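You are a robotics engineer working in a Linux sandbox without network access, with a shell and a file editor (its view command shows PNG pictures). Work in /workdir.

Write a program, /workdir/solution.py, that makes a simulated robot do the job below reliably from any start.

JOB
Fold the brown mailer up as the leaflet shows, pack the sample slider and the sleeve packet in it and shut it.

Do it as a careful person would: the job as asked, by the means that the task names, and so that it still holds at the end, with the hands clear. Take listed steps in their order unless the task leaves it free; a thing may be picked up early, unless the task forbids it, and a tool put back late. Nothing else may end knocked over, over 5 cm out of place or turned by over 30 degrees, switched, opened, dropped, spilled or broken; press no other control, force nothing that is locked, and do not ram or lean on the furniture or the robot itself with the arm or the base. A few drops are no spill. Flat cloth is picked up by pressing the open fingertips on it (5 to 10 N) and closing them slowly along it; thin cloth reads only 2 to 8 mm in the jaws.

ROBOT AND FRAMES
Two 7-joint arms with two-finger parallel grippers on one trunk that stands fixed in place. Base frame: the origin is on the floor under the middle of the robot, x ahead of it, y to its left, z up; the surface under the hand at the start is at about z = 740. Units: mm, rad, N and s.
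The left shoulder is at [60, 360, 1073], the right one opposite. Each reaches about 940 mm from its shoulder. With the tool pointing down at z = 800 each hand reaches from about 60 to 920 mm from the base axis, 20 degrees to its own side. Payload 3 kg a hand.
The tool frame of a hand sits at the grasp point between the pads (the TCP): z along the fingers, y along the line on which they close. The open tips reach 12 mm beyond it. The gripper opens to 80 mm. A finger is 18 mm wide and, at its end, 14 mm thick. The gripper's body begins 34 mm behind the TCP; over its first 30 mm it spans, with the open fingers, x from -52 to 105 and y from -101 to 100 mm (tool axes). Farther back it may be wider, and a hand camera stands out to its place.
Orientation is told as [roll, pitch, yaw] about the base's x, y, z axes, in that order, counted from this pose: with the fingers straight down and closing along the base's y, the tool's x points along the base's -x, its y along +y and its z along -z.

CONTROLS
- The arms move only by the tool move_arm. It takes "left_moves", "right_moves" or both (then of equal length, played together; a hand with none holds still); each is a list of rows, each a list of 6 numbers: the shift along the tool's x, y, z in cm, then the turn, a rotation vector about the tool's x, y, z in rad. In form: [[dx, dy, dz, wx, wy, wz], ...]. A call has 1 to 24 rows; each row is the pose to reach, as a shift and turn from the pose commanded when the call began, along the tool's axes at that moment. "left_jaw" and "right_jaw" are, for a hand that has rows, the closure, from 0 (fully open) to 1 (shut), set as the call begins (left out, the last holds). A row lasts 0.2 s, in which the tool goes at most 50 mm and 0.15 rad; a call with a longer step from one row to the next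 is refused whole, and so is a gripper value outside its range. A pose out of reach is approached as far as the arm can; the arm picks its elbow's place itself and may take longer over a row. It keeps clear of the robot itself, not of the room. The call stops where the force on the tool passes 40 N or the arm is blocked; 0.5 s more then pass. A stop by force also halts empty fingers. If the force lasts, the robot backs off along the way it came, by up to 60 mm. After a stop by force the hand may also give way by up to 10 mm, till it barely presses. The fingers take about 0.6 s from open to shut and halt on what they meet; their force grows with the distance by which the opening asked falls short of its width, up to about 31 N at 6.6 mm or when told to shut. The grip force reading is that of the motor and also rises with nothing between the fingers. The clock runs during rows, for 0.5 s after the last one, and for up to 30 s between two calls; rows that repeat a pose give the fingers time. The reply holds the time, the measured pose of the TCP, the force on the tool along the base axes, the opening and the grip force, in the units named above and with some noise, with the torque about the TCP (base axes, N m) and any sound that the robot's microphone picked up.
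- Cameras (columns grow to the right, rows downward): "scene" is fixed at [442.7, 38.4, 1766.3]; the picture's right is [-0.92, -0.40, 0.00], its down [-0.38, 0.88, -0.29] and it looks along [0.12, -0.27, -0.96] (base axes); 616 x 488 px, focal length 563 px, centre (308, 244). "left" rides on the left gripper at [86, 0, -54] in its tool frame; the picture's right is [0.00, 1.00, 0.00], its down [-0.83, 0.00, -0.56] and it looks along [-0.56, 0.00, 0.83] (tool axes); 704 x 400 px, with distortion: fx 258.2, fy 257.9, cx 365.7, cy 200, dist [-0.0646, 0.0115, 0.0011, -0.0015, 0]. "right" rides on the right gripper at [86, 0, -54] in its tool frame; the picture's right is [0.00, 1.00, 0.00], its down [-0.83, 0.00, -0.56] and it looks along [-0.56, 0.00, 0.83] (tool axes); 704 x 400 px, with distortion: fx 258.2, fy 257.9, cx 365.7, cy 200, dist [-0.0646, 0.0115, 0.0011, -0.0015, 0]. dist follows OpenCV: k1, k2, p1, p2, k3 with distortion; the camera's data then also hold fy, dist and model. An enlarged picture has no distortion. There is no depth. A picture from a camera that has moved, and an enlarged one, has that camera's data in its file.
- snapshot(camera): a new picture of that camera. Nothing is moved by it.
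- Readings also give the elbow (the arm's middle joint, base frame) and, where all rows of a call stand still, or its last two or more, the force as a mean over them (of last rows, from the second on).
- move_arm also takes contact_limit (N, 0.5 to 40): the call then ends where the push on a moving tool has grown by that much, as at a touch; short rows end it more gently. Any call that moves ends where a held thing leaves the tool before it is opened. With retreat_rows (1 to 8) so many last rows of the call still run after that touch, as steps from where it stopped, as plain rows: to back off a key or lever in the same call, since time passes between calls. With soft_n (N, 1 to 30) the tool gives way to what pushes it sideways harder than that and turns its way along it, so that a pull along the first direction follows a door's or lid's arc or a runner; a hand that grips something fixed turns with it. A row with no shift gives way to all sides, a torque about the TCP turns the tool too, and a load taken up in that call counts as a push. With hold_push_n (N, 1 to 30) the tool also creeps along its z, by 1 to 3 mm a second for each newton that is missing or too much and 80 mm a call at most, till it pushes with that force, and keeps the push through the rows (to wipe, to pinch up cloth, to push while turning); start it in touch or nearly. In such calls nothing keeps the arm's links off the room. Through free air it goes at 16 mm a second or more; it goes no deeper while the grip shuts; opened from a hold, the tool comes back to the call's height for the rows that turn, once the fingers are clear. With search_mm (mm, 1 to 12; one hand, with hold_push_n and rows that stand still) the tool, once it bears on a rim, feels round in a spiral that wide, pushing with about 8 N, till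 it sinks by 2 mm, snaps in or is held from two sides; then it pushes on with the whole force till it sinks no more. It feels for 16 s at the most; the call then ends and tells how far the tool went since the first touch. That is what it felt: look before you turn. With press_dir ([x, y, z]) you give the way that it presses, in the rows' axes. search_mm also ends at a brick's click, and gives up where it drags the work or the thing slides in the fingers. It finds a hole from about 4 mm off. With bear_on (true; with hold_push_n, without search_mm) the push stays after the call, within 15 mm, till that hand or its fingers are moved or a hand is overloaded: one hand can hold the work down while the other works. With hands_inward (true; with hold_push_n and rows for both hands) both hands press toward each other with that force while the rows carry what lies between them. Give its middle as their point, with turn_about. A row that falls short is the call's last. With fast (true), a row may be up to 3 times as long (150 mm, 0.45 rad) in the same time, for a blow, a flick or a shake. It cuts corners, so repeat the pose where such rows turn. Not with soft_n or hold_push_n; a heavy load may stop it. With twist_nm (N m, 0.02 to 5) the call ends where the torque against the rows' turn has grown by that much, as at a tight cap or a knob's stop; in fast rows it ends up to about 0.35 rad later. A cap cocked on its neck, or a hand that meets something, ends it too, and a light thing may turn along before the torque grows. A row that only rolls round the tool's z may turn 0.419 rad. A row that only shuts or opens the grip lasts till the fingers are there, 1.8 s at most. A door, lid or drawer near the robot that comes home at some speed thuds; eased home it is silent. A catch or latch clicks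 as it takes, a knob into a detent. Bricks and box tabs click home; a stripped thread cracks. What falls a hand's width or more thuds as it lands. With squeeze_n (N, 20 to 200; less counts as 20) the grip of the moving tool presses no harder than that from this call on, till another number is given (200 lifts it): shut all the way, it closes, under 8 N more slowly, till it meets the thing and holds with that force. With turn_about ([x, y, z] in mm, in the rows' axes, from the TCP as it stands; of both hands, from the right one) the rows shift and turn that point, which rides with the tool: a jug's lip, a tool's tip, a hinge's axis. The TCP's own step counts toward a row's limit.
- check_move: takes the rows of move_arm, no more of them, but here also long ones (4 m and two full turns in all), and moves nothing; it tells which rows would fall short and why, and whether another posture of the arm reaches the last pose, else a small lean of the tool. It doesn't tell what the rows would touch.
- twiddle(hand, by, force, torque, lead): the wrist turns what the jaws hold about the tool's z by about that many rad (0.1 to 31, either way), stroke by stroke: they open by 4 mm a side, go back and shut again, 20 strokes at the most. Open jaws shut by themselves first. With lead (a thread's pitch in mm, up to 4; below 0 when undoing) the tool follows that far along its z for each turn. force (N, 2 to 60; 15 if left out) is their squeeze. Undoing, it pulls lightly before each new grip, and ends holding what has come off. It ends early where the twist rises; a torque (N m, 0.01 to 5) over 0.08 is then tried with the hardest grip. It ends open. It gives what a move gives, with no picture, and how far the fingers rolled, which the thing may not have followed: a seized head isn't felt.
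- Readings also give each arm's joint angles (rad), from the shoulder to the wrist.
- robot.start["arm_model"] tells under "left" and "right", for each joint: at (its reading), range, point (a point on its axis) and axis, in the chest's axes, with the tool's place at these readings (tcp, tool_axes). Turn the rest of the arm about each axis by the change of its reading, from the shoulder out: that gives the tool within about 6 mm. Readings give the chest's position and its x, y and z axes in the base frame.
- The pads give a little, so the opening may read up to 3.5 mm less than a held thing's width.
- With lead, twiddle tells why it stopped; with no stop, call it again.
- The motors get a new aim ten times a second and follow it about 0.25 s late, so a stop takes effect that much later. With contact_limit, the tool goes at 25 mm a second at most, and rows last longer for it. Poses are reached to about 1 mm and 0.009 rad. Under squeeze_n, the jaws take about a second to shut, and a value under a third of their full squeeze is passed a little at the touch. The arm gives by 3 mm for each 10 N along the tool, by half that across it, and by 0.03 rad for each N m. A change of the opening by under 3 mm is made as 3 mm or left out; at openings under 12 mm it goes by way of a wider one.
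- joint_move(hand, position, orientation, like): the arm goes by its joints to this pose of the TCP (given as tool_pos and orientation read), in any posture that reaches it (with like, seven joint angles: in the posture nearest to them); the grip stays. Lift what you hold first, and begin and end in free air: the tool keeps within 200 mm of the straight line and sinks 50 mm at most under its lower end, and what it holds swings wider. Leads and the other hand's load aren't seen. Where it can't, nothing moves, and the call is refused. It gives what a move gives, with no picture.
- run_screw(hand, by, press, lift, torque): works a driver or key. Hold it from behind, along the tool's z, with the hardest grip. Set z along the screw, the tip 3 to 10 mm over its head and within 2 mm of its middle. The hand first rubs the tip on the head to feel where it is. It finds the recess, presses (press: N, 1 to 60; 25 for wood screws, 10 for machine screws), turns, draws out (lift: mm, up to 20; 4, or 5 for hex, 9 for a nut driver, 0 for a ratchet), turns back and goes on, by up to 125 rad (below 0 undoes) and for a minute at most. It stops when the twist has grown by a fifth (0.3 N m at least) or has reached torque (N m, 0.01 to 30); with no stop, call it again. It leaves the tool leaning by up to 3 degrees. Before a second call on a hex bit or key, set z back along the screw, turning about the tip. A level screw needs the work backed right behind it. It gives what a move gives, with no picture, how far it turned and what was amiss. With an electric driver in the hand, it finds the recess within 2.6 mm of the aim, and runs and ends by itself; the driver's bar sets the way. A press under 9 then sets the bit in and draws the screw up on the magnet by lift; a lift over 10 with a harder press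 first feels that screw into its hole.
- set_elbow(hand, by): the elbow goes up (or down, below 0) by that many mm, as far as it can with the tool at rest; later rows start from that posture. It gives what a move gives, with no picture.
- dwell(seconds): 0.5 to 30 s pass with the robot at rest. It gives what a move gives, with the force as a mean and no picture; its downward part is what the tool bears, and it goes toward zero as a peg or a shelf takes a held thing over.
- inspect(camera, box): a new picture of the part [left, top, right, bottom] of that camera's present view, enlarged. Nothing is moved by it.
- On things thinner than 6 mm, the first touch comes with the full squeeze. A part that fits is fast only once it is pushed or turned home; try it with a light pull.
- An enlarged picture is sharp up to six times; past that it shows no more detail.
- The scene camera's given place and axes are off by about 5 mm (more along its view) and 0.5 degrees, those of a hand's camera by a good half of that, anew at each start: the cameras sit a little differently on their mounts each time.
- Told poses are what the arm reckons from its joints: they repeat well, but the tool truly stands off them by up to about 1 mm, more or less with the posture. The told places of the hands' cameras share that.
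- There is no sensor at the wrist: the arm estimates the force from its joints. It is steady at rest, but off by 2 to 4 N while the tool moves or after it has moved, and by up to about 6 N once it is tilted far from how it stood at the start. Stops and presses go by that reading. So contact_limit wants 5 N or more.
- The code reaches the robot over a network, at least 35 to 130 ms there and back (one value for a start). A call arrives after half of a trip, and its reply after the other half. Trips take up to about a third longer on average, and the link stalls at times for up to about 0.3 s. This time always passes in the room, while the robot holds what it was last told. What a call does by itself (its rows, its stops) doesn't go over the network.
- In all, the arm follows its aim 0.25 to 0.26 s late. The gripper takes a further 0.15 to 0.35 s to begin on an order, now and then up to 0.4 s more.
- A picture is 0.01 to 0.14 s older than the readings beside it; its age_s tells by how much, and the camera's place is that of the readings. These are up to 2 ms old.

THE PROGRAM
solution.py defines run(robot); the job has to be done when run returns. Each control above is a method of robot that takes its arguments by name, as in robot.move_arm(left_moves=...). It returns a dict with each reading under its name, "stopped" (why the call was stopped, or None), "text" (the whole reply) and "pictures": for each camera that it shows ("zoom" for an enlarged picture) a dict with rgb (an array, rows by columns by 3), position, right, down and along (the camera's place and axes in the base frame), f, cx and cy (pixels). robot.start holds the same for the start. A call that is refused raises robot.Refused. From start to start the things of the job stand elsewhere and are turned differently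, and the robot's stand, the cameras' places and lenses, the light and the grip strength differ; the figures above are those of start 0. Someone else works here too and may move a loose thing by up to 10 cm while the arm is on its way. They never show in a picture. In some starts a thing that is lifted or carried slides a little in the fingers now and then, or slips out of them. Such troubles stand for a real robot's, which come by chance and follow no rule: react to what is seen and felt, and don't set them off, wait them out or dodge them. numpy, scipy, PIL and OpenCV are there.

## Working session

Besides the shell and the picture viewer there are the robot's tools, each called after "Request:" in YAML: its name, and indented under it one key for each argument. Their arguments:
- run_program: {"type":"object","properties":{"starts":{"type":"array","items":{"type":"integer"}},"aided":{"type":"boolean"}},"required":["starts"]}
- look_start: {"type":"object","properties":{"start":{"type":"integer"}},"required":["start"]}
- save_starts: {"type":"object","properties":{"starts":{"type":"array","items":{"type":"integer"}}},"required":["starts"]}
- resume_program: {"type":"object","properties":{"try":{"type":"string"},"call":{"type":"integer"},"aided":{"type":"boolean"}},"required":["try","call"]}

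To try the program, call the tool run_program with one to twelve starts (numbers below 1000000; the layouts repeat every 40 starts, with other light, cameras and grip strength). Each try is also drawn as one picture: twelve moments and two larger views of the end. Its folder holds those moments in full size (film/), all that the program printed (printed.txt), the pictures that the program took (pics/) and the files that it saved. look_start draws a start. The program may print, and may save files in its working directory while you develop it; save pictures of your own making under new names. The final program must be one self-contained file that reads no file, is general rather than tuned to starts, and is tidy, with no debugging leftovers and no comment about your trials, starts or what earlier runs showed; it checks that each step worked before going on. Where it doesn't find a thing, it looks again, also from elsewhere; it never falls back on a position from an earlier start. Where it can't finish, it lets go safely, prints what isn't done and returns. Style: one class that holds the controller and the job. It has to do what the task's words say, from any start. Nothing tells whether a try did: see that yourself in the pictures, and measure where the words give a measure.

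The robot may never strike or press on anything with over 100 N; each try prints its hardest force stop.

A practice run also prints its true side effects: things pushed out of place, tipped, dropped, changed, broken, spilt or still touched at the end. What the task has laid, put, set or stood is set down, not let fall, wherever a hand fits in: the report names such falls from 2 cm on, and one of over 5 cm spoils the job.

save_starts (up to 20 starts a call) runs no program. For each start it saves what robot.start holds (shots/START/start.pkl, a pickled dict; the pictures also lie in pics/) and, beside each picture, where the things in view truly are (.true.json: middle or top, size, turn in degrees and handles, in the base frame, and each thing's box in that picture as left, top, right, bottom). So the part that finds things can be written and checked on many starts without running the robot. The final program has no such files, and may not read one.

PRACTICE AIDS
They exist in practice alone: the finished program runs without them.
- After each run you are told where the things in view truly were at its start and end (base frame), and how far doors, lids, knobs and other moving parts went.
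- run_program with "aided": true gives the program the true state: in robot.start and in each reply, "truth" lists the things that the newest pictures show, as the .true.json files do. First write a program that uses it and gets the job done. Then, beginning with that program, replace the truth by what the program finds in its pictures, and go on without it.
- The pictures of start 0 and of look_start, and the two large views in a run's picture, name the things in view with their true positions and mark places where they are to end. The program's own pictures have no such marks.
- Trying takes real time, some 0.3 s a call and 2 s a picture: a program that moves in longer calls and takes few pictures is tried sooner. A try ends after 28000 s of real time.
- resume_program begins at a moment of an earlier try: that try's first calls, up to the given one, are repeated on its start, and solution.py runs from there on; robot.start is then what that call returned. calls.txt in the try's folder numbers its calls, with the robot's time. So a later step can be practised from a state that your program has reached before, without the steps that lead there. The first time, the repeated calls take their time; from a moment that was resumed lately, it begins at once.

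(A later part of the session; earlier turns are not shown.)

```bash
cd /workdir && cat dev/head.py dev/ctl.py dev/see.py
```

```text
"""Fold the brown mailer, pack the slider and the sleeve packet in it and shut it.

Lengths are in mm and angles in degrees. The box frame has its origin on the table under the middle
of the mailer's floor, y toward the lid and z up. Folding motions are written in that frame for the
right hand; the left hand plays their mirror image.
"""
import re

import cv2
import numpy as np
from scipy import ndimage
from scipy.spatial.transform import Rotation

RIGHT, LEFT = 1, -1
HAND = {RIGHT: "right", LEFT: "left"}
TABLE = 740.0
CARD = 3.0
TIP = np.array([8.9, 13.0, 12.3])  # half width, thickness and reach of a fingertip
CAMERA = np.array([86.0, 0.0, -54.0])
INWARD, FORWARD, OUTWARD = 0, 90, 180  # yaws of a hand in the box frame, named for where its camera stands
SHOULDER = np.array([60.0, 360.0])
REACH = 785.0  # over the table from a shoulder, with the fingers down
STIFFNESS = 2.8  # N for each mm that the arm gives

# Postures to ask of joint_move
ELBOW_UP = [0.35, -0.1, 0.1, 2.5, 0.2, 0.8, -0.7]
WRIST_ROLLED = [0.5, 0.6, 0.0, 2.5, -1.5, 0.9, 0.7]
ELBOW_OUT = [-1.2, 0.6, 1.3, 2.5, 0.8, 1.0, 0.7]

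LOOSE = dict(x=20, y=20, yaw=10)  # spread of a pose that the pictures alone decide
MOUNT = np.array([3, 3, 5, 0.3, 0.3, 0.3, 0.2, 0.2])  # spread of a camera's shift and turn, and of its arm's tilt
WIDE = (14, 10, 6, 4, 3)  # how far from the expected silhouette edges are sought, round by round, in pixels
TRIES = 5  # for each step
ITEMS = {"slider": LEFT, "packet": RIGHT}  # the half of the box that each goes into


def vec(*values):
    return np.array(values, float)


def cos_sin(angle):
    return np.cos(np.radians(angle)), np.sin(np.radians(angle))


def wrap(angle, period=360):
    return (angle + period / 2) % period - period / 2


def distance(a, b):
    return np.hypot(a["x"] - b["x"], a["y"] - b["y"])


def rot(axis, angle):
    return Rotation.from_euler(axis, angle, degrees=True).as_matrix()


def facing(yaw, lean=0, pitch=0):
    """Fingers down and turned by yaw; then the wrist leans toward +x by lean and toward -y by pitch."""
    return rot("x", pitch) @ rot("y", lean) @ rot("z", yaw) @ np.diag([-1.0, 1.0, -1.0])


def reaching(point, axes, offset):
    """The pose that brings a place on the hand (offset, in tool axes) to a point."""
    return vec(*point) - axes @ vec(*offset), axes


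def shifted(pose, *shift):
    return pose[0] + vec(*shift), pose[1]


def turned(pose, axis, angle, pivot):
    turn = rot(axis, angle)
    return vec(*pivot) + turn @ (pose[0] - vec(*pivot)), turn @ pose[1]


def mirrored(s, pose):
    flip = np.diag([s, 1.0, 1.0])
    return flip @ pose[0], flip @ pose[1] @ np.diag([1.0, s, 1.0])


def rectangle(x0, x1, y0, y1):
    return [(x0, y0), (x1, y0), (x1, y1), (x0, y1)]


def mailer_panels():
    """name: (parent, point on the crease, direction of the crease, outline in the flat blank)"""
    def both(half):
        return half + [(-x, y) for x, y in reversed(half)]

    ear = [(90, 57.2), (139.7, 57.2), (139.7, 99), (115, 113.4), (90, 115)]
    wing = [(82, 119), (92, 121.5), (101, 125.5), (110, 132), (120, 141.5), (136, 164), (136, 195.3), (82, 215.3)]
    inner = [(163.1, 51), (224, 48.4), (224, 39), (226.4, 38), (226.4, 19), (224, 18)]
    panels = {
        "floor": (None, None, None, rectangle(-93.3, 93.3, -54, 54)),
        "front": ("floor", (0, -54), (-1, 0), both([(90, -54), (90, -117), (10.5, -117), (8, -110), (3, -106.8)])),
        "back": ("floor", (0, 54), (1, 0), rectangle(-90, 90, 54, 117)),
        "lid": ("back", (0, 117), (1, 0), rectangle(-82.3, 82.3, 117, 221.5)),
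        "tuck": ("lid", (0, 221.5), (1, 0),
                 both([(77.2, 221.5), (77.2, 258), (75, 266), (70, 272.5), (63, 277), (56, 278.6)])),
    }
    for s, side in HAND.items():
        for name, parent, crease, outline in (
                ("front ear", "front", 90, [(x, -y) for x, y in ear]),
                ("back ear", "back", 90, ear),
                ("wing", "lid", 82, wing),
                ("outer", "floor", 93.3, rectangle(93.3, 156.3, -55.5, 55.5)),
                ("top", side + " outer", 156.3, rectangle(156.3, 163.1, -51, 51)),
                ("inner", side + " top", 163.1, inner + [(x, -y) for x, y in reversed(inner)])):
            panels[f"{side} {name}"] = (parent, (s * crease, 0), (0, -s), [(s * x, y) for x, y in outline])
    return panels


def slab(length, width):
    return {"body": (None, None, None, rectangle(-length / 2, length / 2, -width / 2, width / 2))}


def rim(outline):
    """Points every 3 mm round an outline, the directions along it and out of it there, and the closed ring."""
    corners = np.c_[outline, np.zeros(len(outline))]
    sides = np.roll(corners, -1, 0) - corners
    lengths = np.linalg.norm(sides, axis=1)
    counts = np.maximum(lengths / 3, 1).astype(int)
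    points = np.vstack([c + np.outer((np.arange(n) + 0.5) / n, d) for c, d, n in zip(corners, sides, counts)])
    along = np.repeat(sides / lengths[:, None], counts, 0)
    outward = np.cross(along, [0, 0, np.sign(np.cross(corners, sides).sum())])
    return points, along, outward, np.insert(points, np.cumsum(counts) - counts, corners, 0)


# What is matched in the pictures: panels, their thickness and the height of their middle.
LOOKS = {
    "mailer": (mailer_panels(), CARD, CARD / 2),
    "slider": (slab(90, 44), 18.0, 9.0),
    "packet": (slab(70, 44), 0.0, 19.0),
}


class Setback(Exception):
    """A step did not come out as it should."""


class Packer:
    def __init__(self, robot):
        self.robot = robot
        self.readings = robot.start
        self.aim = {s: self.pose(s) for s in HAND}
        self.mount = {s: np.zeros_like(MOUNT) for s in HAND}
        self.balance = {}
        self.edge = None
        self.things = {}
        self.holder = None
        self.lifted = set()
        self.clicks = 0

    # Moving

    def keep(self, reply):
        if "left_tool_pos" in reply:
            self.readings = reply
        self.clicks += sum(line.count("click") for line in reply["text"].splitlines() if line.startswith("heard"))
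        return reply

    def pose(self, s):
        turn = Rotation.from_euler("xyz", self.readings[HAND[s] + "_orientation"]).as_matrix()
        return vec(*self.readings[HAND[s] + "_tool_pos"]), turn @ facing(0)

    def gap(self, s):
        return self.readings[HAND[s] + "_finger_gap"]

    def wait(self, seconds):
        self.keep(self.robot.dwell(seconds=seconds))

    def rows(self, paths, step, turn):
        """Cut the paths of one or both hands into rows of at most step and turn."""
        rows = {s: [self.aim[s]] for s in paths}
        for goals in zip(*paths.values()):
            legs = {s: (rows[s][-1], goal[0] - rows[s][-1][0],
                        Rotation.from_matrix(rows[s][-1][1].T @ goal[1]).as_rotvec()) for s, goal in zip(paths, goals)}
            count = int(max(max(np.linalg.norm(shift) / step, np.degrees(np.linalg.norm(spin)) / turn)
                            for _, shift, spin in legs.values()) - 1e-6) + 1
            for s, ((place, axes), shift, spin) in legs.items():
                rows[s] += [(place + shift * t, axes @ Rotation.from_rotvec(spin * t).as_matrix())
                            for t in np.arange(1, count + 1) / count]
        return {s: rows[s][1:] for s in paths}

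    def send(self, rows, **options):
        for s in rows:
            place, axes = self.aim[s]
            options[HAND[s] + "_moves"] = [
                [*((p - place) @ axes / 10).tolist(), *Rotation.from_matrix(axes.T @ r).as_rotvec().tolist()]
                for p, r in rows[s]]
        return self.keep(self.robot.move_arm(**options))

    def play(self, paths, opening=None, step=40, turn=7.4, hold=0, may_stop=False, **options):
        """Move hands through lists of base-frame poses. Returns whether they came to the end.
        Card that slides out from between the fingers stops a call; the stroke then goes on from there."""
        rows = {s: path + path[-1:] * hold for s, path in self.rows(paths, step, turn).items()}
        jaws = {} if opening is None else {HAND[s] + "_jaw": 1 - opening / 80 for s in rows}
        chances = 3
        while any(rows.values()):
            reply = self.send({s: rows[s][:24] for s in rows}, **jaws, **options)
            if not reply["stopped"] and "short by" not in reply["text"]:
                self.aim.update({s: rows[s][:24][-1] for s in rows})
                rows, jaws = {s: rows[s][24:] for s in rows}, {}
                continue
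            meant = dict(self.aim)
            self.aim.update({s: self.pose(s) for s in (HAND if reply["stopped"] else rows)})
            let_out = re.search(r"row (\d+).*left the tool", reply["stopped"] or "")
            if may_stop:
                return False
            if not let_out or not chances:
                raise Setback(reply["stopped"] or "a pose is out of reach")
            chances -= 1
            rows = self.rows({s: rows[s][max(int(let_out[1]) - 1, 0):] if s in rows else [meant[s]] * len(
                next(iter(rows.values()))[max(int(let_out[1]) - 1, 0):]) for s in HAND}, step, turn)
        return True

    def swing_arm(self, s, pose, posture=ELBOW_UP):
        """Go to a pose in a given posture; by way of an upright hand if there is no direct way."""
        try:
            self.turn_joints(s, pose, posture)
        except self.robot.Refused:
            self.turn_joints(s, (pose[0] + [0, 0, 60], facing(0)), ELBOW_UP)
            self.turn_joints(s, pose, posture)

    def turn_joints(self, s, pose, posture):
        orientation = Rotation.from_matrix(pose[1] @ facing(0)).as_euler("xyz")
        reply = self.keep(self.robot.joint_move(hand=HAND[s], position=pose[0].tolist(),
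                                                orientation=orientation.tolist(), like=posture))
        self.aim[s] = self.pose(s) if reply["stopped"] else pose
        if reply["stopped"]:
            raise Setback(reply["stopped"])

    def jaws(self, s, opening, hold=0):
        self.play({s: [self.aim[s]]}, opening, hold=hold)

    @property
    def box(self):
        return self.things["mailer"]

    def frame(self):
        return vec(self.box["x"], self.box["y"], TABLE), rot("z", self.box["yaw"])

    def to_base(self, s, pose):
        (origin, axes), (place, turn) = self.frame(), mirrored(s, pose)
        return origin + axes @ place, axes @ turn

    def to_box(self, s, pose):
        origin, axes = self.frame()
        return mirrored(s, ((pose[0] - origin) @ axes, axes.T @ pose[1]))

    def here(self, s):
        return self.to_box(s, self.aim[s])

    def stroke(self, s, poses, opening=None, **how):
        """Move one hand through box-frame poses."""
        return self.play({s: [self.to_base(s, pose) for pose in poses]}, opening, **how)

    def withdraw(self, s):
        """Go up and out to the hand's own side, where the arm is free to change its posture."""
        place, axes = self.aim[s]
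        station = vec(max(self.box["x"], 430), self.box["y"] - 290 * s, TABLE + 220)
        if np.linalg.norm(place - station) > 1:
            self.play({s: [(vec(*place[:2], max(place[2], TABLE + 110)), axes), (station, axes)]})
        return station

    def approach(self, s, pose, posture=ELBOW_UP):
        """Come to a box-frame pose from above, in a fresh posture."""
        self.swing_arm(s, (self.withdraw(s), self.to_base(s, pose)[1]), posture)
        self.stroke(s, [shifted(pose, 0, 0, max(110 - pose[0][2], 0)), pose])

    def press(self, s, point, axes, force, opening):
        """Bear down on flat card with the lower fingertip."""
        pose = vec(*point, CARD + np.abs(axes[2]) @ (TIP + [0, opening / 2, 0])), axes
        self.stroke(s, [shifted(pose, 0, 0, 12)])
        self.stroke(s, [shifted(pose, 0, 0, 3)], step=5)
        self.stroke(s, [shifted(pose, 0, 0, -force / STIFFNESS)], step=1.2)

    def load(self, s):
        """The force with which a hand bears down, judged by how far the arm gives."""
        return (self.pose(s)[0] - self.aim[s][0])[2] * STIFFNESS

    def bear(self, s, force=10):
        """Raise or lower a hand that holds the box until it presses it on the table with this force."""
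        for _ in range(5):
            missing = force - self.load(s)
            if abs(missing) < 2.5:
                return
            self.play({s: [shifted(self.aim[s], 0, 0, -min(missing / STIFFNESS, 4))]}, step=1.3)

    def holds_card(self, s):
        return 1.5 < self.gap(s) < 5

    def pinch(self, s, what):
        self.jaws(s, 0, hold=5)
        if not self.holds_card(s):
            raise Setback(f"the fingers missed the {what}")

    def back_off(self, s):
        """Loosen the fingers and draw them back along themselves, then up."""
        place, axes = self.aim[s]
        self.play({s: [(place, axes)]}, min(self.gap(s) + 14, 80), hold=4, may_stop=True, squeeze_n=200)
        if place[2] < TABLE + 200:
            drawn = place - 80 * axes[:, 2]
            self.play({s: [(drawn, axes), (vec(*drawn[:2], TABLE + 220), axes)]}, step=15, may_stop=True)

    # Seeing

    def view(self, s):
        """A new picture from one hand's camera."""
        picture = self.keep(self.robot.snapshot(camera=HAND[s]))["pictures"][HAND[s]]
        return dict(picture, hand=s, axes=np.column_stack([picture[k] for k in ("right", "down", "along")]))

    def camera(self, view, mount=None):
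        """Place and axes of a view's camera, corrected for how it sits on its mount and how its arm tilts."""
        mount = self.mount[view["hand"]] if mount is None else mount
        return (view["position"] + view["axes"] @ mount[:3],
                rot("xy", mount[6:]) @ view["axes"] @ rot("xyz", mount[3:6]))

    def project(self, view, points, mount=None):
        place, axes = self.camera(view, mount)
        local = (points - place) @ axes
        x, y = np.moveaxis(np.clip(local[..., :2] / np.maximum(local[..., 2:], 1), -2, 2), -1, 0)
        k1, k2, p1, p2, k3 = view["dist"]
        r2 = x * x + y * y
        gain = 1 + r2 * (k1 + r2 * (k2 + r2 * k3))
        return np.stack([view["cx"] + view["f"] * (x * gain + 2 * p1 * x * y + p2 * (r2 + 2 * x * x)),
                         view["cy"] + view["fy"] * (y * gain + p1 * (r2 + 2 * y * y) + 2 * p2 * x * y)], -1) - 0.5

    @staticmethod
    def sample(image, pixels, outside=0.0):
        pixels = pixels.astype(np.float32)
        return cv2.remap(image, pixels[..., 0], pixels[..., 1], cv2.INTER_LINEAR, borderValue=[outside] * 3)

    def from_above(self, view, image, xs, ys, height=0.0):
        """The image laid out on a level grid of base x (rows) and y (columns)."""
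        grid = np.stack(np.meshgrid(xs, ys, [TABLE + height], indexing="ij"), -1)[:, :, 0]
        return self.sample(image, self.project(view, grid))

    def colour(self, view, thing):
        """How strongly each pixel shows the colour of a thing; the table gives 0 in light and shade."""
        if thing not in view:
            r, g, b = np.moveaxis(view["rgb"].astype(np.float32) * self.balance[view["hand"]], -1, 0)
            if thing == "mailer":
                strength = r - b
            elif thing == "slider":
                strength = b - np.maximum(r, g)
            else:
                scale = view["f"] / (view["position"][2] - TABLE)
                around = ndimage.percentile_filter(g[4::8, 4::8], 60, int(22 * scale) + 1)
                white = np.minimum(g, 1.25 * np.minimum(r, b)) - 1.1 * cv2.resize(around, g.shape[::-1])
                strength = np.maximum(white, 0) + 2 * np.maximum(g - np.maximum(r, b) - 3, 0)
                strength = ndimage.grey_closing(strength, int(7 * scale) | 1)
            view[thing] = np.maximum(strength, 0).astype(np.float32)
        return view[thing]

    def presence(self, view, thing):
        """Near 1 on a thing and near 0 elsewhere."""
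        level = view["rgb"].astype(np.float32) @ self.balance[view["hand"]] + 90
        return np.clip(cv2.GaussianBlur(self.colour(view, thing) / level, (0, 0), 0.8) * 12 - 0.5, 0, 1)

    @staticmethod
    def placed(thing, state):
        """Rotation and shift that take each panel from its flat outline to the base frame."""
        panels, _, height = LOOKS[thing]
        frames = {}
        for name, (parent, point, direction, _) in panels.items():
            if parent is None:
                frames[name] = rot("z", state["yaw"]), vec(state["x"], state["y"], TABLE + height)
                continue
            turn = Rotation.from_rotvec(vec(*direction, 0) * np.radians(state.get(name, 0))).as_matrix()
            axes, shift = frames[parent]
            frames[name] = axes @ turn, shift + axes @ (vec(*point, 0) - turn @ vec(*point, 0))
        return np.array([f[0] for f in frames.values()]), np.array([f[1] for f in frames.values()])

    def silhouette(self, view, thing, state):
        """The part of the picture that the thing covers, at twice the picture's size."""
        panels, thickness, _ = LOOKS[thing]
        mask = np.zeros((2 * view["rgb"].shape[0], 2 * view["rgb"].shape[1]), np.float32)
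        for panel, axes, shift in zip(panels.values(), *self.placed(thing, state)):
            ring = rim(panel[3])[3]
            for depth in np.linspace(-0.5, 0.5, 5) * thickness:
                pixels = self.project(view, (ring + [0, 0, depth]) @ axes.T + shift)
                cv2.fillPoly(mask, [np.round(pixels * 16).astype(np.int32)], 1, shift=3)
        return mask

    def outline(self, view, thing, state):
        """Points on the thing's silhouette: their panel, place on it, place in the room, pixel,
        outward direction in the picture and the width in pixels of the cut edge that shows there."""
        panels, thickness, _ = LOOKS[thing]
        eye = self.camera(view)[0]
        mask = self.silhouette(view, thing, state)
        parts = []
        for index, (panel, axes, shift) in enumerate(zip(panels.values(), *self.placed(thing, state))):
            points, along, outward, _ = rim(panel[3])
            to_eye = (eye - shift) @ axes - points
            cut = (outward * to_eye).sum(1) > 0
            points[:, 2] = np.sign(to_eye[:, 2]) * thickness / 2 * ~cut
            world = points @ axes.T + shift
            pixel = self.project(view, world)
            normal = (self.project(view, world + along @ axes.T) - pixel) @ [[0, 1], [-1, 0]]
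            normal /= np.linalg.norm(normal, axis=1, keepdims=True) + 1e-9
            normal *= np.sign(((self.project(view, world + outward @ axes.T) - pixel) * normal).sum(1))[:, None]
            width = cut * np.abs(((self.project(view, world + axes[:, 2] * thickness) - pixel) * normal).sum(1))
            parts.append((np.full(len(points), index), points, world, pixel, normal, width))
        index, points, world, pixel, normal, width = map(np.concatenate, zip(*parts))
        offsets = (width[:, None] / 2 + [2, 4, 1]) * [1, 1, -1]
        covered = self.sample(mask, 2 * (pixel[:, None] + normal[:, None] * offsets[..., None]), 0.5)
        keep = (covered[:, :2].max(1) < 0.1) & (covered[:, 2] > 0.9)
        return index[keep], points[keep], world[keep], pixel[keep], normal[keep], width[keep]

    def edges(self, view, thing, state, reach):
        """Pair silhouette points with the places within reach (pixels) where the thing's colour ends."""
        index, points, _, pixel, normal, width = self.outline(view, thing, state)
        if not len(index):
            return index, points, pixel, normal, width, 0
        steps = np.arange(-reach - 2.5, reach + 2.6, 0.5)
        profile = self.sample(cv2.GaussianBlur(self.colour(view, thing), (0, 0), 0.6),
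                              pixel[:, None] + normal[:, None] * steps[:, None], np.nan)
        slope = profile[:, :-2] - profile[:, 2:]
        before, here, after = slope[:, 3:-5], slope[:, 4:-4], slope[:, 5:-3]
        inside, beyond = profile[:, :-10], profile[:, 10:]
        valid = (here >= before) & (here > after) & (inside - beyond > 12) & (beyond < 0.5 * inside)
        score = np.where(valid, here * (1 - beyond / (inside + 1)) ** 2, 0)
        found = np.flatnonzero(score.max(1) > 0)
        best = found, score.argmax(1)[found]
        offset = steps[5:-5][best[1]] + 0.25 * (before - after)[best] / (before - 2 * here + after)[best]
        return (index[found], points[found], pixel[found] + normal[found] * offset[:, None], normal[found],
                width[found], len(index))

    def fit(self, views, thing, guess, spread, calibrate=False, reaches=(10, 6, 4, 3)):
        """Adjust the entries of a state that are named in spread (and the camera mounts, if asked) until
        the silhouettes lie on the pictures' edges. Returns the state and the share of points that agree."""
        names = list(spread)
        hands = sorted({view["hand"] for view in views}) if calibrate else []
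        prior = np.r_[[guess.get(name, 0) for name in names], np.zeros(len(MOUNT) * len(hands))]
        sigma = np.r_[list(spread.values()), np.tile(MOUNT, len(hands))]
        values = np.concatenate([prior[:len(names)]] + [self.mount[s] for s in hands])

        def unpack(values):
            mounts = values[len(names):].reshape(-1, len(MOUNT))
            return dict(guess, **dict(zip(names, values))), dict(zip(hands, mounts))

        def residuals(values):
            state, mounts = unpack(values)
            axes, shifts = self.placed(thing, state)
            misses = []
            for view, (index, points, pixel, normal, _, _) in zip(views, pairs):
                world = np.einsum("nij,nj->ni", axes[index], points) + shifts[index]
                misses.append(((self.project(view, world, mounts.get(view["hand"])) - pixel) * normal).sum(1))
            return np.concatenate(misses)

        for reach in reaches:
            pairs = [self.edges(view, thing, unpack(values)[0], reach) for view in views]
            noise = np.hypot(reach / 6, np.concatenate([pair[4] for pair in pairs]) / 2)
            for _ in range(5):
                miss = residuals(values)
                slopes = np.column_stack([(residuals(values + d) - miss) * 100 for d in np.eye(len(values)) / 100])
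                weighted = slopes.T * (0.02 if calibrate else 0.2) / (noise ** 2 + miss ** 2)
                values = values - np.linalg.solve(weighted @ slopes + np.diag(sigma ** -2.0),
                                                  weighted @ miss + (values - prior) / sigma ** 2)
            self.mount.update(unpack(values)[1])
        agree = np.sum(np.abs(residuals(values)) < 3 * noise)
        return unpack(values)[0], agree / max(sum(pair[5] for pair in pairs), 20)

    def search(self, view, thing, guess, span, turn, band):
        """The state within span and turn of the guess that has the most of the thing's colour a band's
        width inside its silhouette and the least outside."""
        _, _, world, pixel, normal, _ = self.outline(view, thing, guess)
        if not len(world):
            return guess
        place, axes = self.camera(view)
        chosen = slice(None, None, len(world) // 120 + 1)
        middle = vec(guess["x"], guess["y"], 0)
        rays = (world - place)[chosen]
        across = normal[chosen] @ axes[:, :2].T
        across -= rays * ((across * rays).sum(1) / (rays * rays).sum(1))[:, None]
        across *= band / np.linalg.norm(across, axis=1, keepdims=True)
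        if np.ptp(world[:, 2]) < 20:
            across -= rays * across[:, 2:] / rays[:, 2:]
        points = np.r_[world[chosen] - across, world[chosen] + across] - middle
        steps = np.arange(-span, span + 1e-3, 0.7 * band)
        shifts = np.stack(np.meshgrid(steps, steps, [0]), -1).reshape(-1, 3) + middle
        image = self.presence(view, thing)
        best = -np.inf, guess
        for yaw in np.arange(-turn, turn + 1e-3, 50 * band / np.linalg.norm(points[:, :2], axis=1).max()):
            seen = self.sample(image, self.project(view, points @ rot("z", yaw).T + shifts[:, None]))
            scores = seen @ np.repeat([1, -1], len(rays))
            if scores.max() > best[0]:
                x, y, _ = shifts[scores.argmax()]
                best = scores.max(), dict(guess, x=x, y=y, yaw=wrap(guess["yaw"] + yaw))
        return best[1]

    def spot(self, view, thing):
        """Look all over the table for a thing that lies flat; None if it does not show."""
        xs, ys = np.arange(self.edge - 150, self.edge + 440, 2.0), np.arange(-750, 750, 2.0)
        image = self.from_above(view, self.presence(view, thing), xs, ys, LOOKS[thing][2])
        _, _, stats, middles = cv2.connectedComponentsWithStats((image > 0.3).astype(np.uint8))
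        area, span, turn, band = (1e5, 90, 180, 18) if thing == "mailer" else (3800, 20, 90, 7)
        misfit = np.abs(np.log(4 * stats[1:, cv2.CC_STAT_AREA] / area))
        for blob in np.argsort(misfit)[:min(6, np.sum(misfit < 1.5))] + 1:
            guess = dict(x=xs[int(middles[blob, 1])], y=ys[int(middles[blob, 0])], yaw=0.0)
            state, share = self.fit([view], thing, self.search(view, thing, guess, span, turn, band), LOOSE)
            if share > 0.6 and (thing != "packet" or self.striped(view, state)):
                return state
        return None

    def striped(self, view, state):
        """Whether one long edge of a would-be packet is green and the other white."""
        axes, shift = (frames[0] for frames in self.placed("packet", state))
        grid = np.stack(np.meshgrid(np.arange(-30, 31, 3), [-17.5, 17.5], [0]), -1)[:, :, 0]
        rgb = self.sample(view["rgb"], self.project(view, grid @ axes.T + shift)) * self.balance[view["hand"]]
        return np.ptp(np.median((rgb[..., 1] - rgb[..., 0]) / (rgb[..., 1] + 20), 1)) > 0.07

    def sticks_out(self, views, state, fold, angle):
        """How much card shows where it would only be if one fold stood at another angle, from 0 to 1."""
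        seen = []
        for view in views:
            expected = ndimage.maximum_filter(self.silhouette(view, "mailer", state), 15)
            beyond = self.silhouette(view, "mailer", dict(state, **{fold: angle})) > expected
            muted = 4.0 * view["rgb"][..., 2] > view["rgb"][..., 0]
            seen.append((self.presence(view, "mailer") * muted)[beyond[::2, ::2]])
        return np.concatenate(seen).sum() / (sum(map(len, seen)) + 30)

    def read_table(self, views):
        """Find the table's front edge and take each camera's white balance from the grey top."""
        xs, ys = np.arange(240, 600, 1.0), np.arange(-420, 421, 6.0)
        rises = []
        for view in views:
            grey = self.from_above(view, view["rgb"].astype(np.float32).mean(2), xs, ys)
            rises.append(grey[6:] - grey[:-6])
        self.edge = xs[3 + np.median(np.hstack(rises), 1).argmax()]
        for view in views:
            top = self.from_above(view, view["rgb"], np.arange(15, 400, 6.0) + self.edge, ys).reshape(-1, 3) + 1.0
            self.balance[view["hand"]] = np.median(top[:, 1:2] / top, 0).astype(np.float32)
```

```bash
cd /workdir && sed -n 1,330p dev/job.py
```

```text
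    def aim_camera(self, eye, target):
        """The hand's pose that puts its camera at eye with target in the clear part of the picture."""
        dx, dy, dz = target - eye
        tilt = np.degrees(np.arctan2(np.hypot(dx, dy), -dz))
        return reaching(eye, rot("z", np.degrees(np.arctan2(dy, dx))) @ facing(0, 22 - tilt), CAMERA)

    def overview(self, shift=(0, 0, 0)):
        """Both cameras' pictures of the whole table."""
        poses = {s: [shifted(self.aim[s], 0, 0, max(TABLE + 180 - self.aim[s][0][2], 0)),
                     shifted((vec(420, -220 * s, TABLE + 500), facing(0, 6)), *shift)] for s in HAND}
        self.play(poses, 80)
        return [self.view(s) for s in HAND]

    def survey(self, *names):
        """Find things that lie flat anywhere on the table, from further places if need be."""
        missing = list(names)
        for shift in ((0, 0, 0), (110, 70, -70), (60, -110, -120), (-40, 0, 40)):
            views = self.overview(shift)
            if self.edge is None:
                self.read_table(views)
            for thing in list(missing):
                state = self.spot(views[0], thing) or self.spot(views[1], thing)
                if state:
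                    self.things[thing] = self.fit(views, thing, state, LOOSE)[0]
                    missing.remove(thing)
            if not missing:
                return views
        raise Setback("cannot see the " + " or the ".join(missing))

    def calibrate(self):
        """Learn how the cameras sit on their mounts from views of the flat blank from several sides."""
        for s in HAND:
            self.swing_arm(s, (vec(420, -220 * s, TABLE + 500), facing(0, 6)))
        for _ in range(3):
            views = self.survey("mailer")
            middle = self.to_base(RIGHT, (vec(0, 60, 0), np.eye(3)))[0]
            for s in HAND:
                self.play({-s: [(vec(400, 400 * s, TABLE + 410), facing(0))]})
                for yaw, height, back in ((0, 380, 80), (70 * s, 330, 120), (-50 * s, 300, 26)):
                    eye = middle + rot("z", yaw) @ vec(-back, 0, height)
                    self.play({s: [self.aim_camera(eye, middle)]}, hold=2, may_stop=True)
                    views.append(self.view(s))
            self.play({LEFT: [(vec(400, 400, TABLE + 410), facing(0))]})
            state, _ = self.fit(views, "mailer", self.box, LOOSE, calibrate=True, reaches=(10, 6, 4, 3, 3))
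            if all(self.fit([view], "mailer", state, dict(x=0.1), reaches=(3,))[1] > 0.7 for view in views):
                return
            self.mount = {s: np.zeros_like(MOUNT) for s in HAND}
        raise Setback("the pictures of the blank do not agree")

    def inspect(self, **folds):
        """Look at the mailer with the free hands and bring its pose and folds up to date.
        folds: what has changed since the last look, as name=(expected angle, spread)."""
        spread = dict({name: 2 for name in LOOKS["mailer"][0] if name != "floor"}, **LOOSE)
        guess = dict(self.box)
        for name, (angle, width) in folds.items():
            guess[name.replace("_", " ")], spread[name.replace("_", " ")] = angle, width
        for back, height in ((120, 370), (70, 400)):
            origin, views = self.frame()[0], []
            for s in HAND:
                if s != self.holder:
                    eye = vec(max(origin[0], 430) - back, origin[1] - 270 * s, TABLE + height)
                    self.withdraw(s)
                    self.swing_arm(s, self.aim_camera(eye, origin + [0, 0, 50]))
                    self.jaws(s, 80)
                    views.append(self.view(s))
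            state, share = self.fit(views, "mailer", guess, spread, reaches=WIDE)
            if not self.holder and share < 0.8:
                found = self.search(views[0], "mailer", guess, 120, 40, 12)
                state, share = self.fit(views, "mailer", found, spread, reaches=WIDE)
            if share > (0.4 if self.holder else 0.75):
                self.confirm(views, state)
                return views
        raise Setback("the mailer does not look as it should")

    def confirm(self, views, state):
        """Accept a new state of the mailer if no flap that was folded shows where it stood before."""
        for fold in LOOKS["mailer"][0]:
            old, new = self.box.get(fold, 0), state.get(fold, 0)
            if abs(new - old) > 15 and self.sticks_out(views, state, fold, old) > 0.4:
                raise Setback(f"the {fold} did not stay folded")
        self.things["mailer"] = state

    # The slider and the packet

    def pick_up(self, thing):
        """Take an item across its width, by its upper half, and lift it a little. Returns the hand."""
        for _ in range(6):
            s = RIGHT if self.things[thing]["y"] < 0 else LEFT
            self.play({s: [self.over(thing, 200), self.over(thing, 110)]}, 80, hold=1)
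            state = self.spot(self.view(s), thing)
            if not state:
                self.survey(thing)
                continue
            known, self.things[thing] = self.things[thing], state
            if distance(state, known) > 15:
                continue
            self.play({s: [self.over(thing, 110), self.over(thing, 50)]}, 64)
            closer, share = self.fit([self.view(s)], thing, state, LOOSE)
            if share < 0.5 or distance(closer, state) > 5:
                continue
            if self.play({s: [self.over(thing, 20)]}, step=4, may_stop=True, contact_limit=10):
                self.jaws(s, 0, hold=4)
                self.play({s: [self.over(thing, 33)]}, step=5, may_stop=True)
                if self.carries(s):
                    return s
            self.jaws(s, 80, hold=2)
            self.play({s: [shifted(self.aim[s], 0, 0, 90)]})
        raise Setback(f"cannot pick up the {thing}")

    def over(self, thing, height):
        """The hand's pose above an item. Beside the standing box it leans, so that its body clears the walls."""
        state = self.things[thing]
        axes = rot("z", wrap(state["yaw"], 180))
        toward_box = (self.frame()[0] - [state["x"], state["y"], 0]) @ axes[:, 1]
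        roll = 10 * np.sign(toward_box) * (self.box_begun() and distance(state, self.box) < 220)
        return vec(state["x"], state["y"], TABLE + height + abs(roll) / 4), axes @ facing(0, -5, roll)

    def carries(self, s):
        return 38 < self.gap(s) < 48

    def keep_out(self, xs, ys, course):
        """The parts of the table that the blank and the hands will sweep."""
        mask = np.zeros((len(xs), len(ys)), np.uint8)

        def cover(points):
            cells = (np.asarray(points)[:, 1::-1] - [ys[0], xs[0]]) / (xs[1] - xs[0])
            cv2.fillPoly(mask, [np.round(cells).astype(np.int32)], 1)

        for state in course + [dict(x=x, y=0, yaw=-90) for x in (self.goal(), max(self.goal() - 108, 424))]:
            for panel, axes, shift in zip(LOOKS["mailer"][0].values(), *self.placed("mailer", state)):
                cover(np.c_[panel[3], np.zeros(len(panel[3]))] @ axes.T + shift)
        goal = vec(max(self.goal(), 424), 0)
        cover(goal + rectangle(-32, 32, -345, 345))
        cover(goal + rectangle(-110, 170, -215, 215))
        return ndimage.distance_transform_edt(mask == 0) * (xs[1] - xs[0]) < 22

    def clear_away(self, thing, views, course):
        """Move an item to the nearest bare place if it lies in the way. Returns whether it did."""
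        xs, ys = np.arange(self.edge - 60, self.edge + 480, 4), np.arange(-700, 700, 4)
        state = self.things[thing]
        offsets = np.stack(np.meshgrid(*[np.arange(-60, 61, 4)] * 2, [0], indexing="ij"), -1)[:, :, 0]
        footprint = (np.abs(offsets @ rot("z", state["yaw"]))[..., :2] <= LOOKS[thing][0]["body"][3][2]).all(-1)
        away = np.hypot(xs[:, None] - state["x"], ys - state["y"])
        swept = ndimage.binary_dilation(self.keep_out(xs, ys, course), footprint)
        if not swept.flat[away.argmin()]:
            return False
        view = views[int(state["y"] > 0)]
        rgb = self.from_above(view, view["rgb"], xs, ys) * self.balance[view["hand"]]
        grey = rgb.mean(2) / np.median(rgb[20:100, 70:-70].mean(2))
        bare = (np.abs(np.log(grey + 0.01)) < 0.45) & (np.ptp(rgb, axis=2) < 0.2 * rgb.max(2)) | (away < 70)
        bare[xs < self.edge + 5] = False
        taken = swept | ndimage.binary_dilation(~ndimage.median_filter(bare, 3), footprint)
        cost = np.where(ndimage.binary_dilation(taken, iterations=5) | (xs[:, None] > self.edge + 300), np.inf, away)
        if np.isinf(cost.min()):
            raise Setback(f"there is no room to put the {thing} aside")
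        row, column = np.unravel_index(cost.argmin(), cost.shape)
        s = self.pick_up(thing)
        self.things[thing].update(x=xs[row], y=ys[column])
        if self.play({s: [self.over(thing, 30)]}, step=20, may_stop=True):
            self.play({s: [self.over(thing, 19.5)]}, step=2.5, may_stop=True, contact_limit=8)
        self.jaws(s, 80, hold=2)
        return True

    def lies_in_box(self, views, thing):
        """Whether the slider's blue or the packet's white covers a part of the box's floor."""
        origin, axes = self.frame()
        level = np.stack(np.meshgrid(np.arange(-76, 77, 2), np.arange(-32, 45, 2), [21]), -1)[:, :, 0] @ axes.T + origin
        areas = []
        for view in views:
            rgb = self.sample(cv2.GaussianBlur(view["rgb"], (0, 0), 1), self.project(view, level))
            rgb = rgb * self.balance[view["hand"]]
            blue = rgb[..., 2] > 1.3 * rgb[..., :2].max(2) + 5
            white = rgb.min(2) > np.maximum(0.72 * rgb.max(2), 2 * np.median(rgb.min(2)) + 5)
            areas.append(4 * np.sum(blue if thing == "slider" else white))
        return max(areas) > 1200

    def glance(self, s):
        """Bring the box's pose up to date with this hand's camera. Returns whether the box was found."""
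        state, share = self.fit([self.view(s)], "mailer", self.box, LOOSE, reaches=WIDE)
        if share > 0.75 and distance(state, self.box) > 3:
            self.things["mailer"] = state
        return share > 0.75

    def pack(self, thing):
        """Carry an item low over the table, wide of the lid's wing, then over a side wall and down to the floor."""
        def carry(*places, axes=facing(FORWARD, 0, 5), step=20, **how):
            done = self.stroke(s, [(vec(*p), axes) for p in places], step=step, may_stop=True, **how)
            if not self.carries(s):
                raise Setback(f"the {thing} slipped out of the fingers")
            return done

        if thing in self.lifted and self.lies_in_box([self.view(s) for s in HAND], thing):
            return
        s = self.pick_up(thing)
        self.lifted.add(thing)
        x, ((aside, behind, _), axes) = 34 * ITEMS[thing] * s, self.here(s)
        arrived = (carry((max(aside, 290), behind, 32), axes=axes)
                   and carry((290, min(behind, 20), 30), (250, -12, 30)) and self.glance(-s)
                   and carry((250, -12, 96), (x, -12, 96), (x, 2, 96), step=30))
        if arrived:
            carry((x, 2, 35.5), step=4, contact_limit=10)
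        if not arrived or self.here(s)[0][2] > 48:
            carry((*self.here(s)[0][:2], 96), (250, -12, 96), (250, -12, 32))
            carry((250, -12, 20), step=2.5, contact_limit=8)
            self.things[thing].update(zip("xy", self.aim[s][0]), yaw=self.box["yaw"] + 90)
            raise Setback(f"the way into the box is not free for the {thing}")
        self.jaws(s, 52, hold=3)
        self.stroke(s, [(vec(*p), self.here(s)[1]) for p in ((x, 2, 90), (x, -14, 110), (250, -14, 140))], step=20)
        if not self.lies_in_box(self.inspect(), thing):
            raise Setback(f"the {thing} does not show in the box")

    # Bringing the blank to the table's edge

    def goal(self):
        """Where the floor's middle lies when the front wall overhangs with room for the hand under it."""
        return np.clip(380, self.edge + 76, self.edge + 94)

    def course(self, turn, pull, count):
        """States of the blank as it turns about its centre of mass, which goes to pull short of its goal."""
        def lever(yaw):
            return 62 * vec(*cos_sin(yaw + 90))

        start = vec(self.box["x"], self.box["y"]) + lever(self.box["yaw"])
        travel = vec(self.goal() + 62 - pull, 0) - start
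        states = []
        for t in np.linspace(0, 1, count + 1):
            yaw = self.box["yaw"] + turn * t
            x, y = start + travel * min(t * (2 if abs(turn) > 40 else 1), 1) - lever(yaw)
            states.append(dict(x=x, y=y, yaw=yaw))
        return states

    @staticmethod
    def notch(state, corner, clearance):
        """Where a shut hand stands in the notch between an ear and a side of the blank."""
        c, n = cos_sin(state["yaw"])
        axes = np.array([[c, -n], [n, c]])
        return vec(state["x"], state["y"]) + axes @ (corner * (vec(139.7, 55.5) + clearance + TIP[:2] @ np.abs(axes)))

    def plan_slide(self):
        """The notch for the right hand, the turn and the pull that bring the blank furthest in one go."""
        def slack(state, corner):
            right, left = self.notch(state, corner, 1), self.notch(state, -corner, 1)
            stretch = max(np.linalg.norm(left - SHOULDER), np.linalg.norm(right * [1, -1] - SHOULDER))
            return min(REACH - stretch, min(left[0], right[0]) - 240, (left - right)[1] - 70)

        wanted, plans = wrap(-90 - self.box["yaw"]), []
        for corner in (vec(1, 1), vec(1, -1), vec(-1, 1), vec(-1, -1)):
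            for pull in (0, 28, 55):
                for turn in np.linspace(wanted, 0, int(abs(wanted) / 4) + 2):
                    room = min(slack(state, corner) for state in self.course(turn, pull, 12))
                    if room > 0:
                        plans.append((abs(wanted - turn) + pull / 4 - room / 1000, corner, turn, pull))
                        break
        if not plans:
            raise Setback("the blank lies out of reach")
        return min(plans, key=lambda plan: plan[0])[1:]

    def herd(self, corner, turn, pull):
        """Slide and turn the blank with a fingertip in each of two opposite notches of its outline."""
        def tips(states, clearance, heights):
            return {s: [(vec(*self.notch(state, corner * s, clearance), TABLE + TIP[2] + heights[s]), facing(0))
                        for state in states] for s in HAND}

        def skim(states, clearance, **how):
            done = self.play(tips(states, clearance, heights), may_stop=True, **how)
            for s in HAND:
                heights[s] += 0.8 * (TABLE + TIP[2] + 1.3 - self.pose(s)[0][2])
            return done

        self.play({s: [(vec(self.box["x"], self.box["y"] - 250 * s, TABLE + 180), facing(0))] for s in HAND})
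        self.play(tips([self.box], 12, dict.fromkeys(HAND, 110)), may_stop=True)
        state, share = self.fit([self.view(s) for s in HAND], "mailer", self.box, LOOSE)
        if share < 0.6 or distance(state, self.box) > 6:
            return
        self.things["mailer"] = state
        legs = int((np.radians(abs(turn)) * 200 + distance(state, self.course(turn, pull, 1)[1])) / 40) + 1
        course = self.course(turn, pull, 4 * legs)
        heights = dict.fromkeys(HAND, 1.3)
        if (self.play(tips([state], 12, dict.fromkeys(HAND, 10)), 0, may_stop=True)
                and skim([state], 12) and skim([state], 12) and skim([state], 1, step=4)
                and all(skim(course[first:first + 4], 1) for first in range(1, len(course), 4))):
            self.play(tips(course[-1:], 5, dict.fromkeys(HAND, 13)), may_stop=True)
        self.play({s: [shifted(self.aim[s], 0, 0, 100)] for s in HAND}, may_stop=True)

    def lay_out(self):
        """Lay the blank with its lid away from the robot and its front wall over the table's edge."""
        for _ in range(14):
            views = self.survey("mailer", *ITEMS)
            plan = self.plan_slide()
            if any(self.clear_away(thing, views, self.course(*plan[1:], 40)) for thing in ITEMS):
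                continue
            if abs(wrap(self.box["yaw"] + 90)) < 2.5 and abs(self.box["x"] - self.goal() - 1) < 5 and abs(self.box["y"]) < 12:
                return
            self.herd(*plan)
        raise Setback("cannot bring the blank to the table's edge")

    # Folding

    @staticmethod
    def on_front(x, depth, wall=90, lean=0, floor=0, slack=0):
        """A grip on the front wall, depth from its crease, while the floor is tipped up about the back crease."""
        (cf, sf), (cw, sw) = cos_sin(floor), cos_sin(wall)
        place = vec(x, 54 - (108 - slack) * cf - depth * cw, CARD / 2 + (108 - slack) * sf + depth * sw)
        return place, facing(OUTWARD, lean, 90 - wall)

    def raise_front(self):
        """Pin the blank, lift its front wall where it overhangs the table's edge and take hold of it."""
        def lift(angle, radius=62.3, pitch=30, along=-2, opening=80):
            c, n = cos_sin(angle)
            point = 70, -54 - radius * c - 1.5 * n, 1.5 + radius * n - 1.5 * c
            return reaching(point, facing(OUTWARD, 5 - pitch * 2 / 3, pitch), (0, opening / 2, along))

        if not self.box_begun():
            self.lay_out()
        self.inspect(front=(self.box.get("front", 0), 10))
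        pin, start = facing(OUTWARD, 28, 0.4), int(np.clip(self.box["front"] - 2, 0, 60))
        self.approach(LEFT, (vec(35, 58, 80), pin))
        self.approach(RIGHT, shifted(lift(start, 78, 24), 0, 0, 70), WRIST_ROLLED)
        self.press(LEFT, (35, 58), pin, 22, 80)
        self.stroke(RIGHT, [lift(start, 78, 24), lift(start - 8, 73), lift(start - 8)], step=20)
        self.stroke(RIGHT, [lift(angle) for angle in range(start, 67, 6)] + [lift(66)], step=8)
        self.box["front"] = 40
        self.jaws(RIGHT, 48)
        self.stroke(RIGHT, [lift(86, 45, 18, TIP[2], 48)], step=8)
        for _ in range(3):
            self.jaws(RIGHT, 16)
            self.stroke(RIGHT, [lift(106, 38, 0, TIP[2], 16)], step=4, turn=4, hold=2)
            self.stroke(RIGHT, [self.on_front(70, 50, 90, 5)], step=4)
            self.pinch(RIGHT, "front wall")
```

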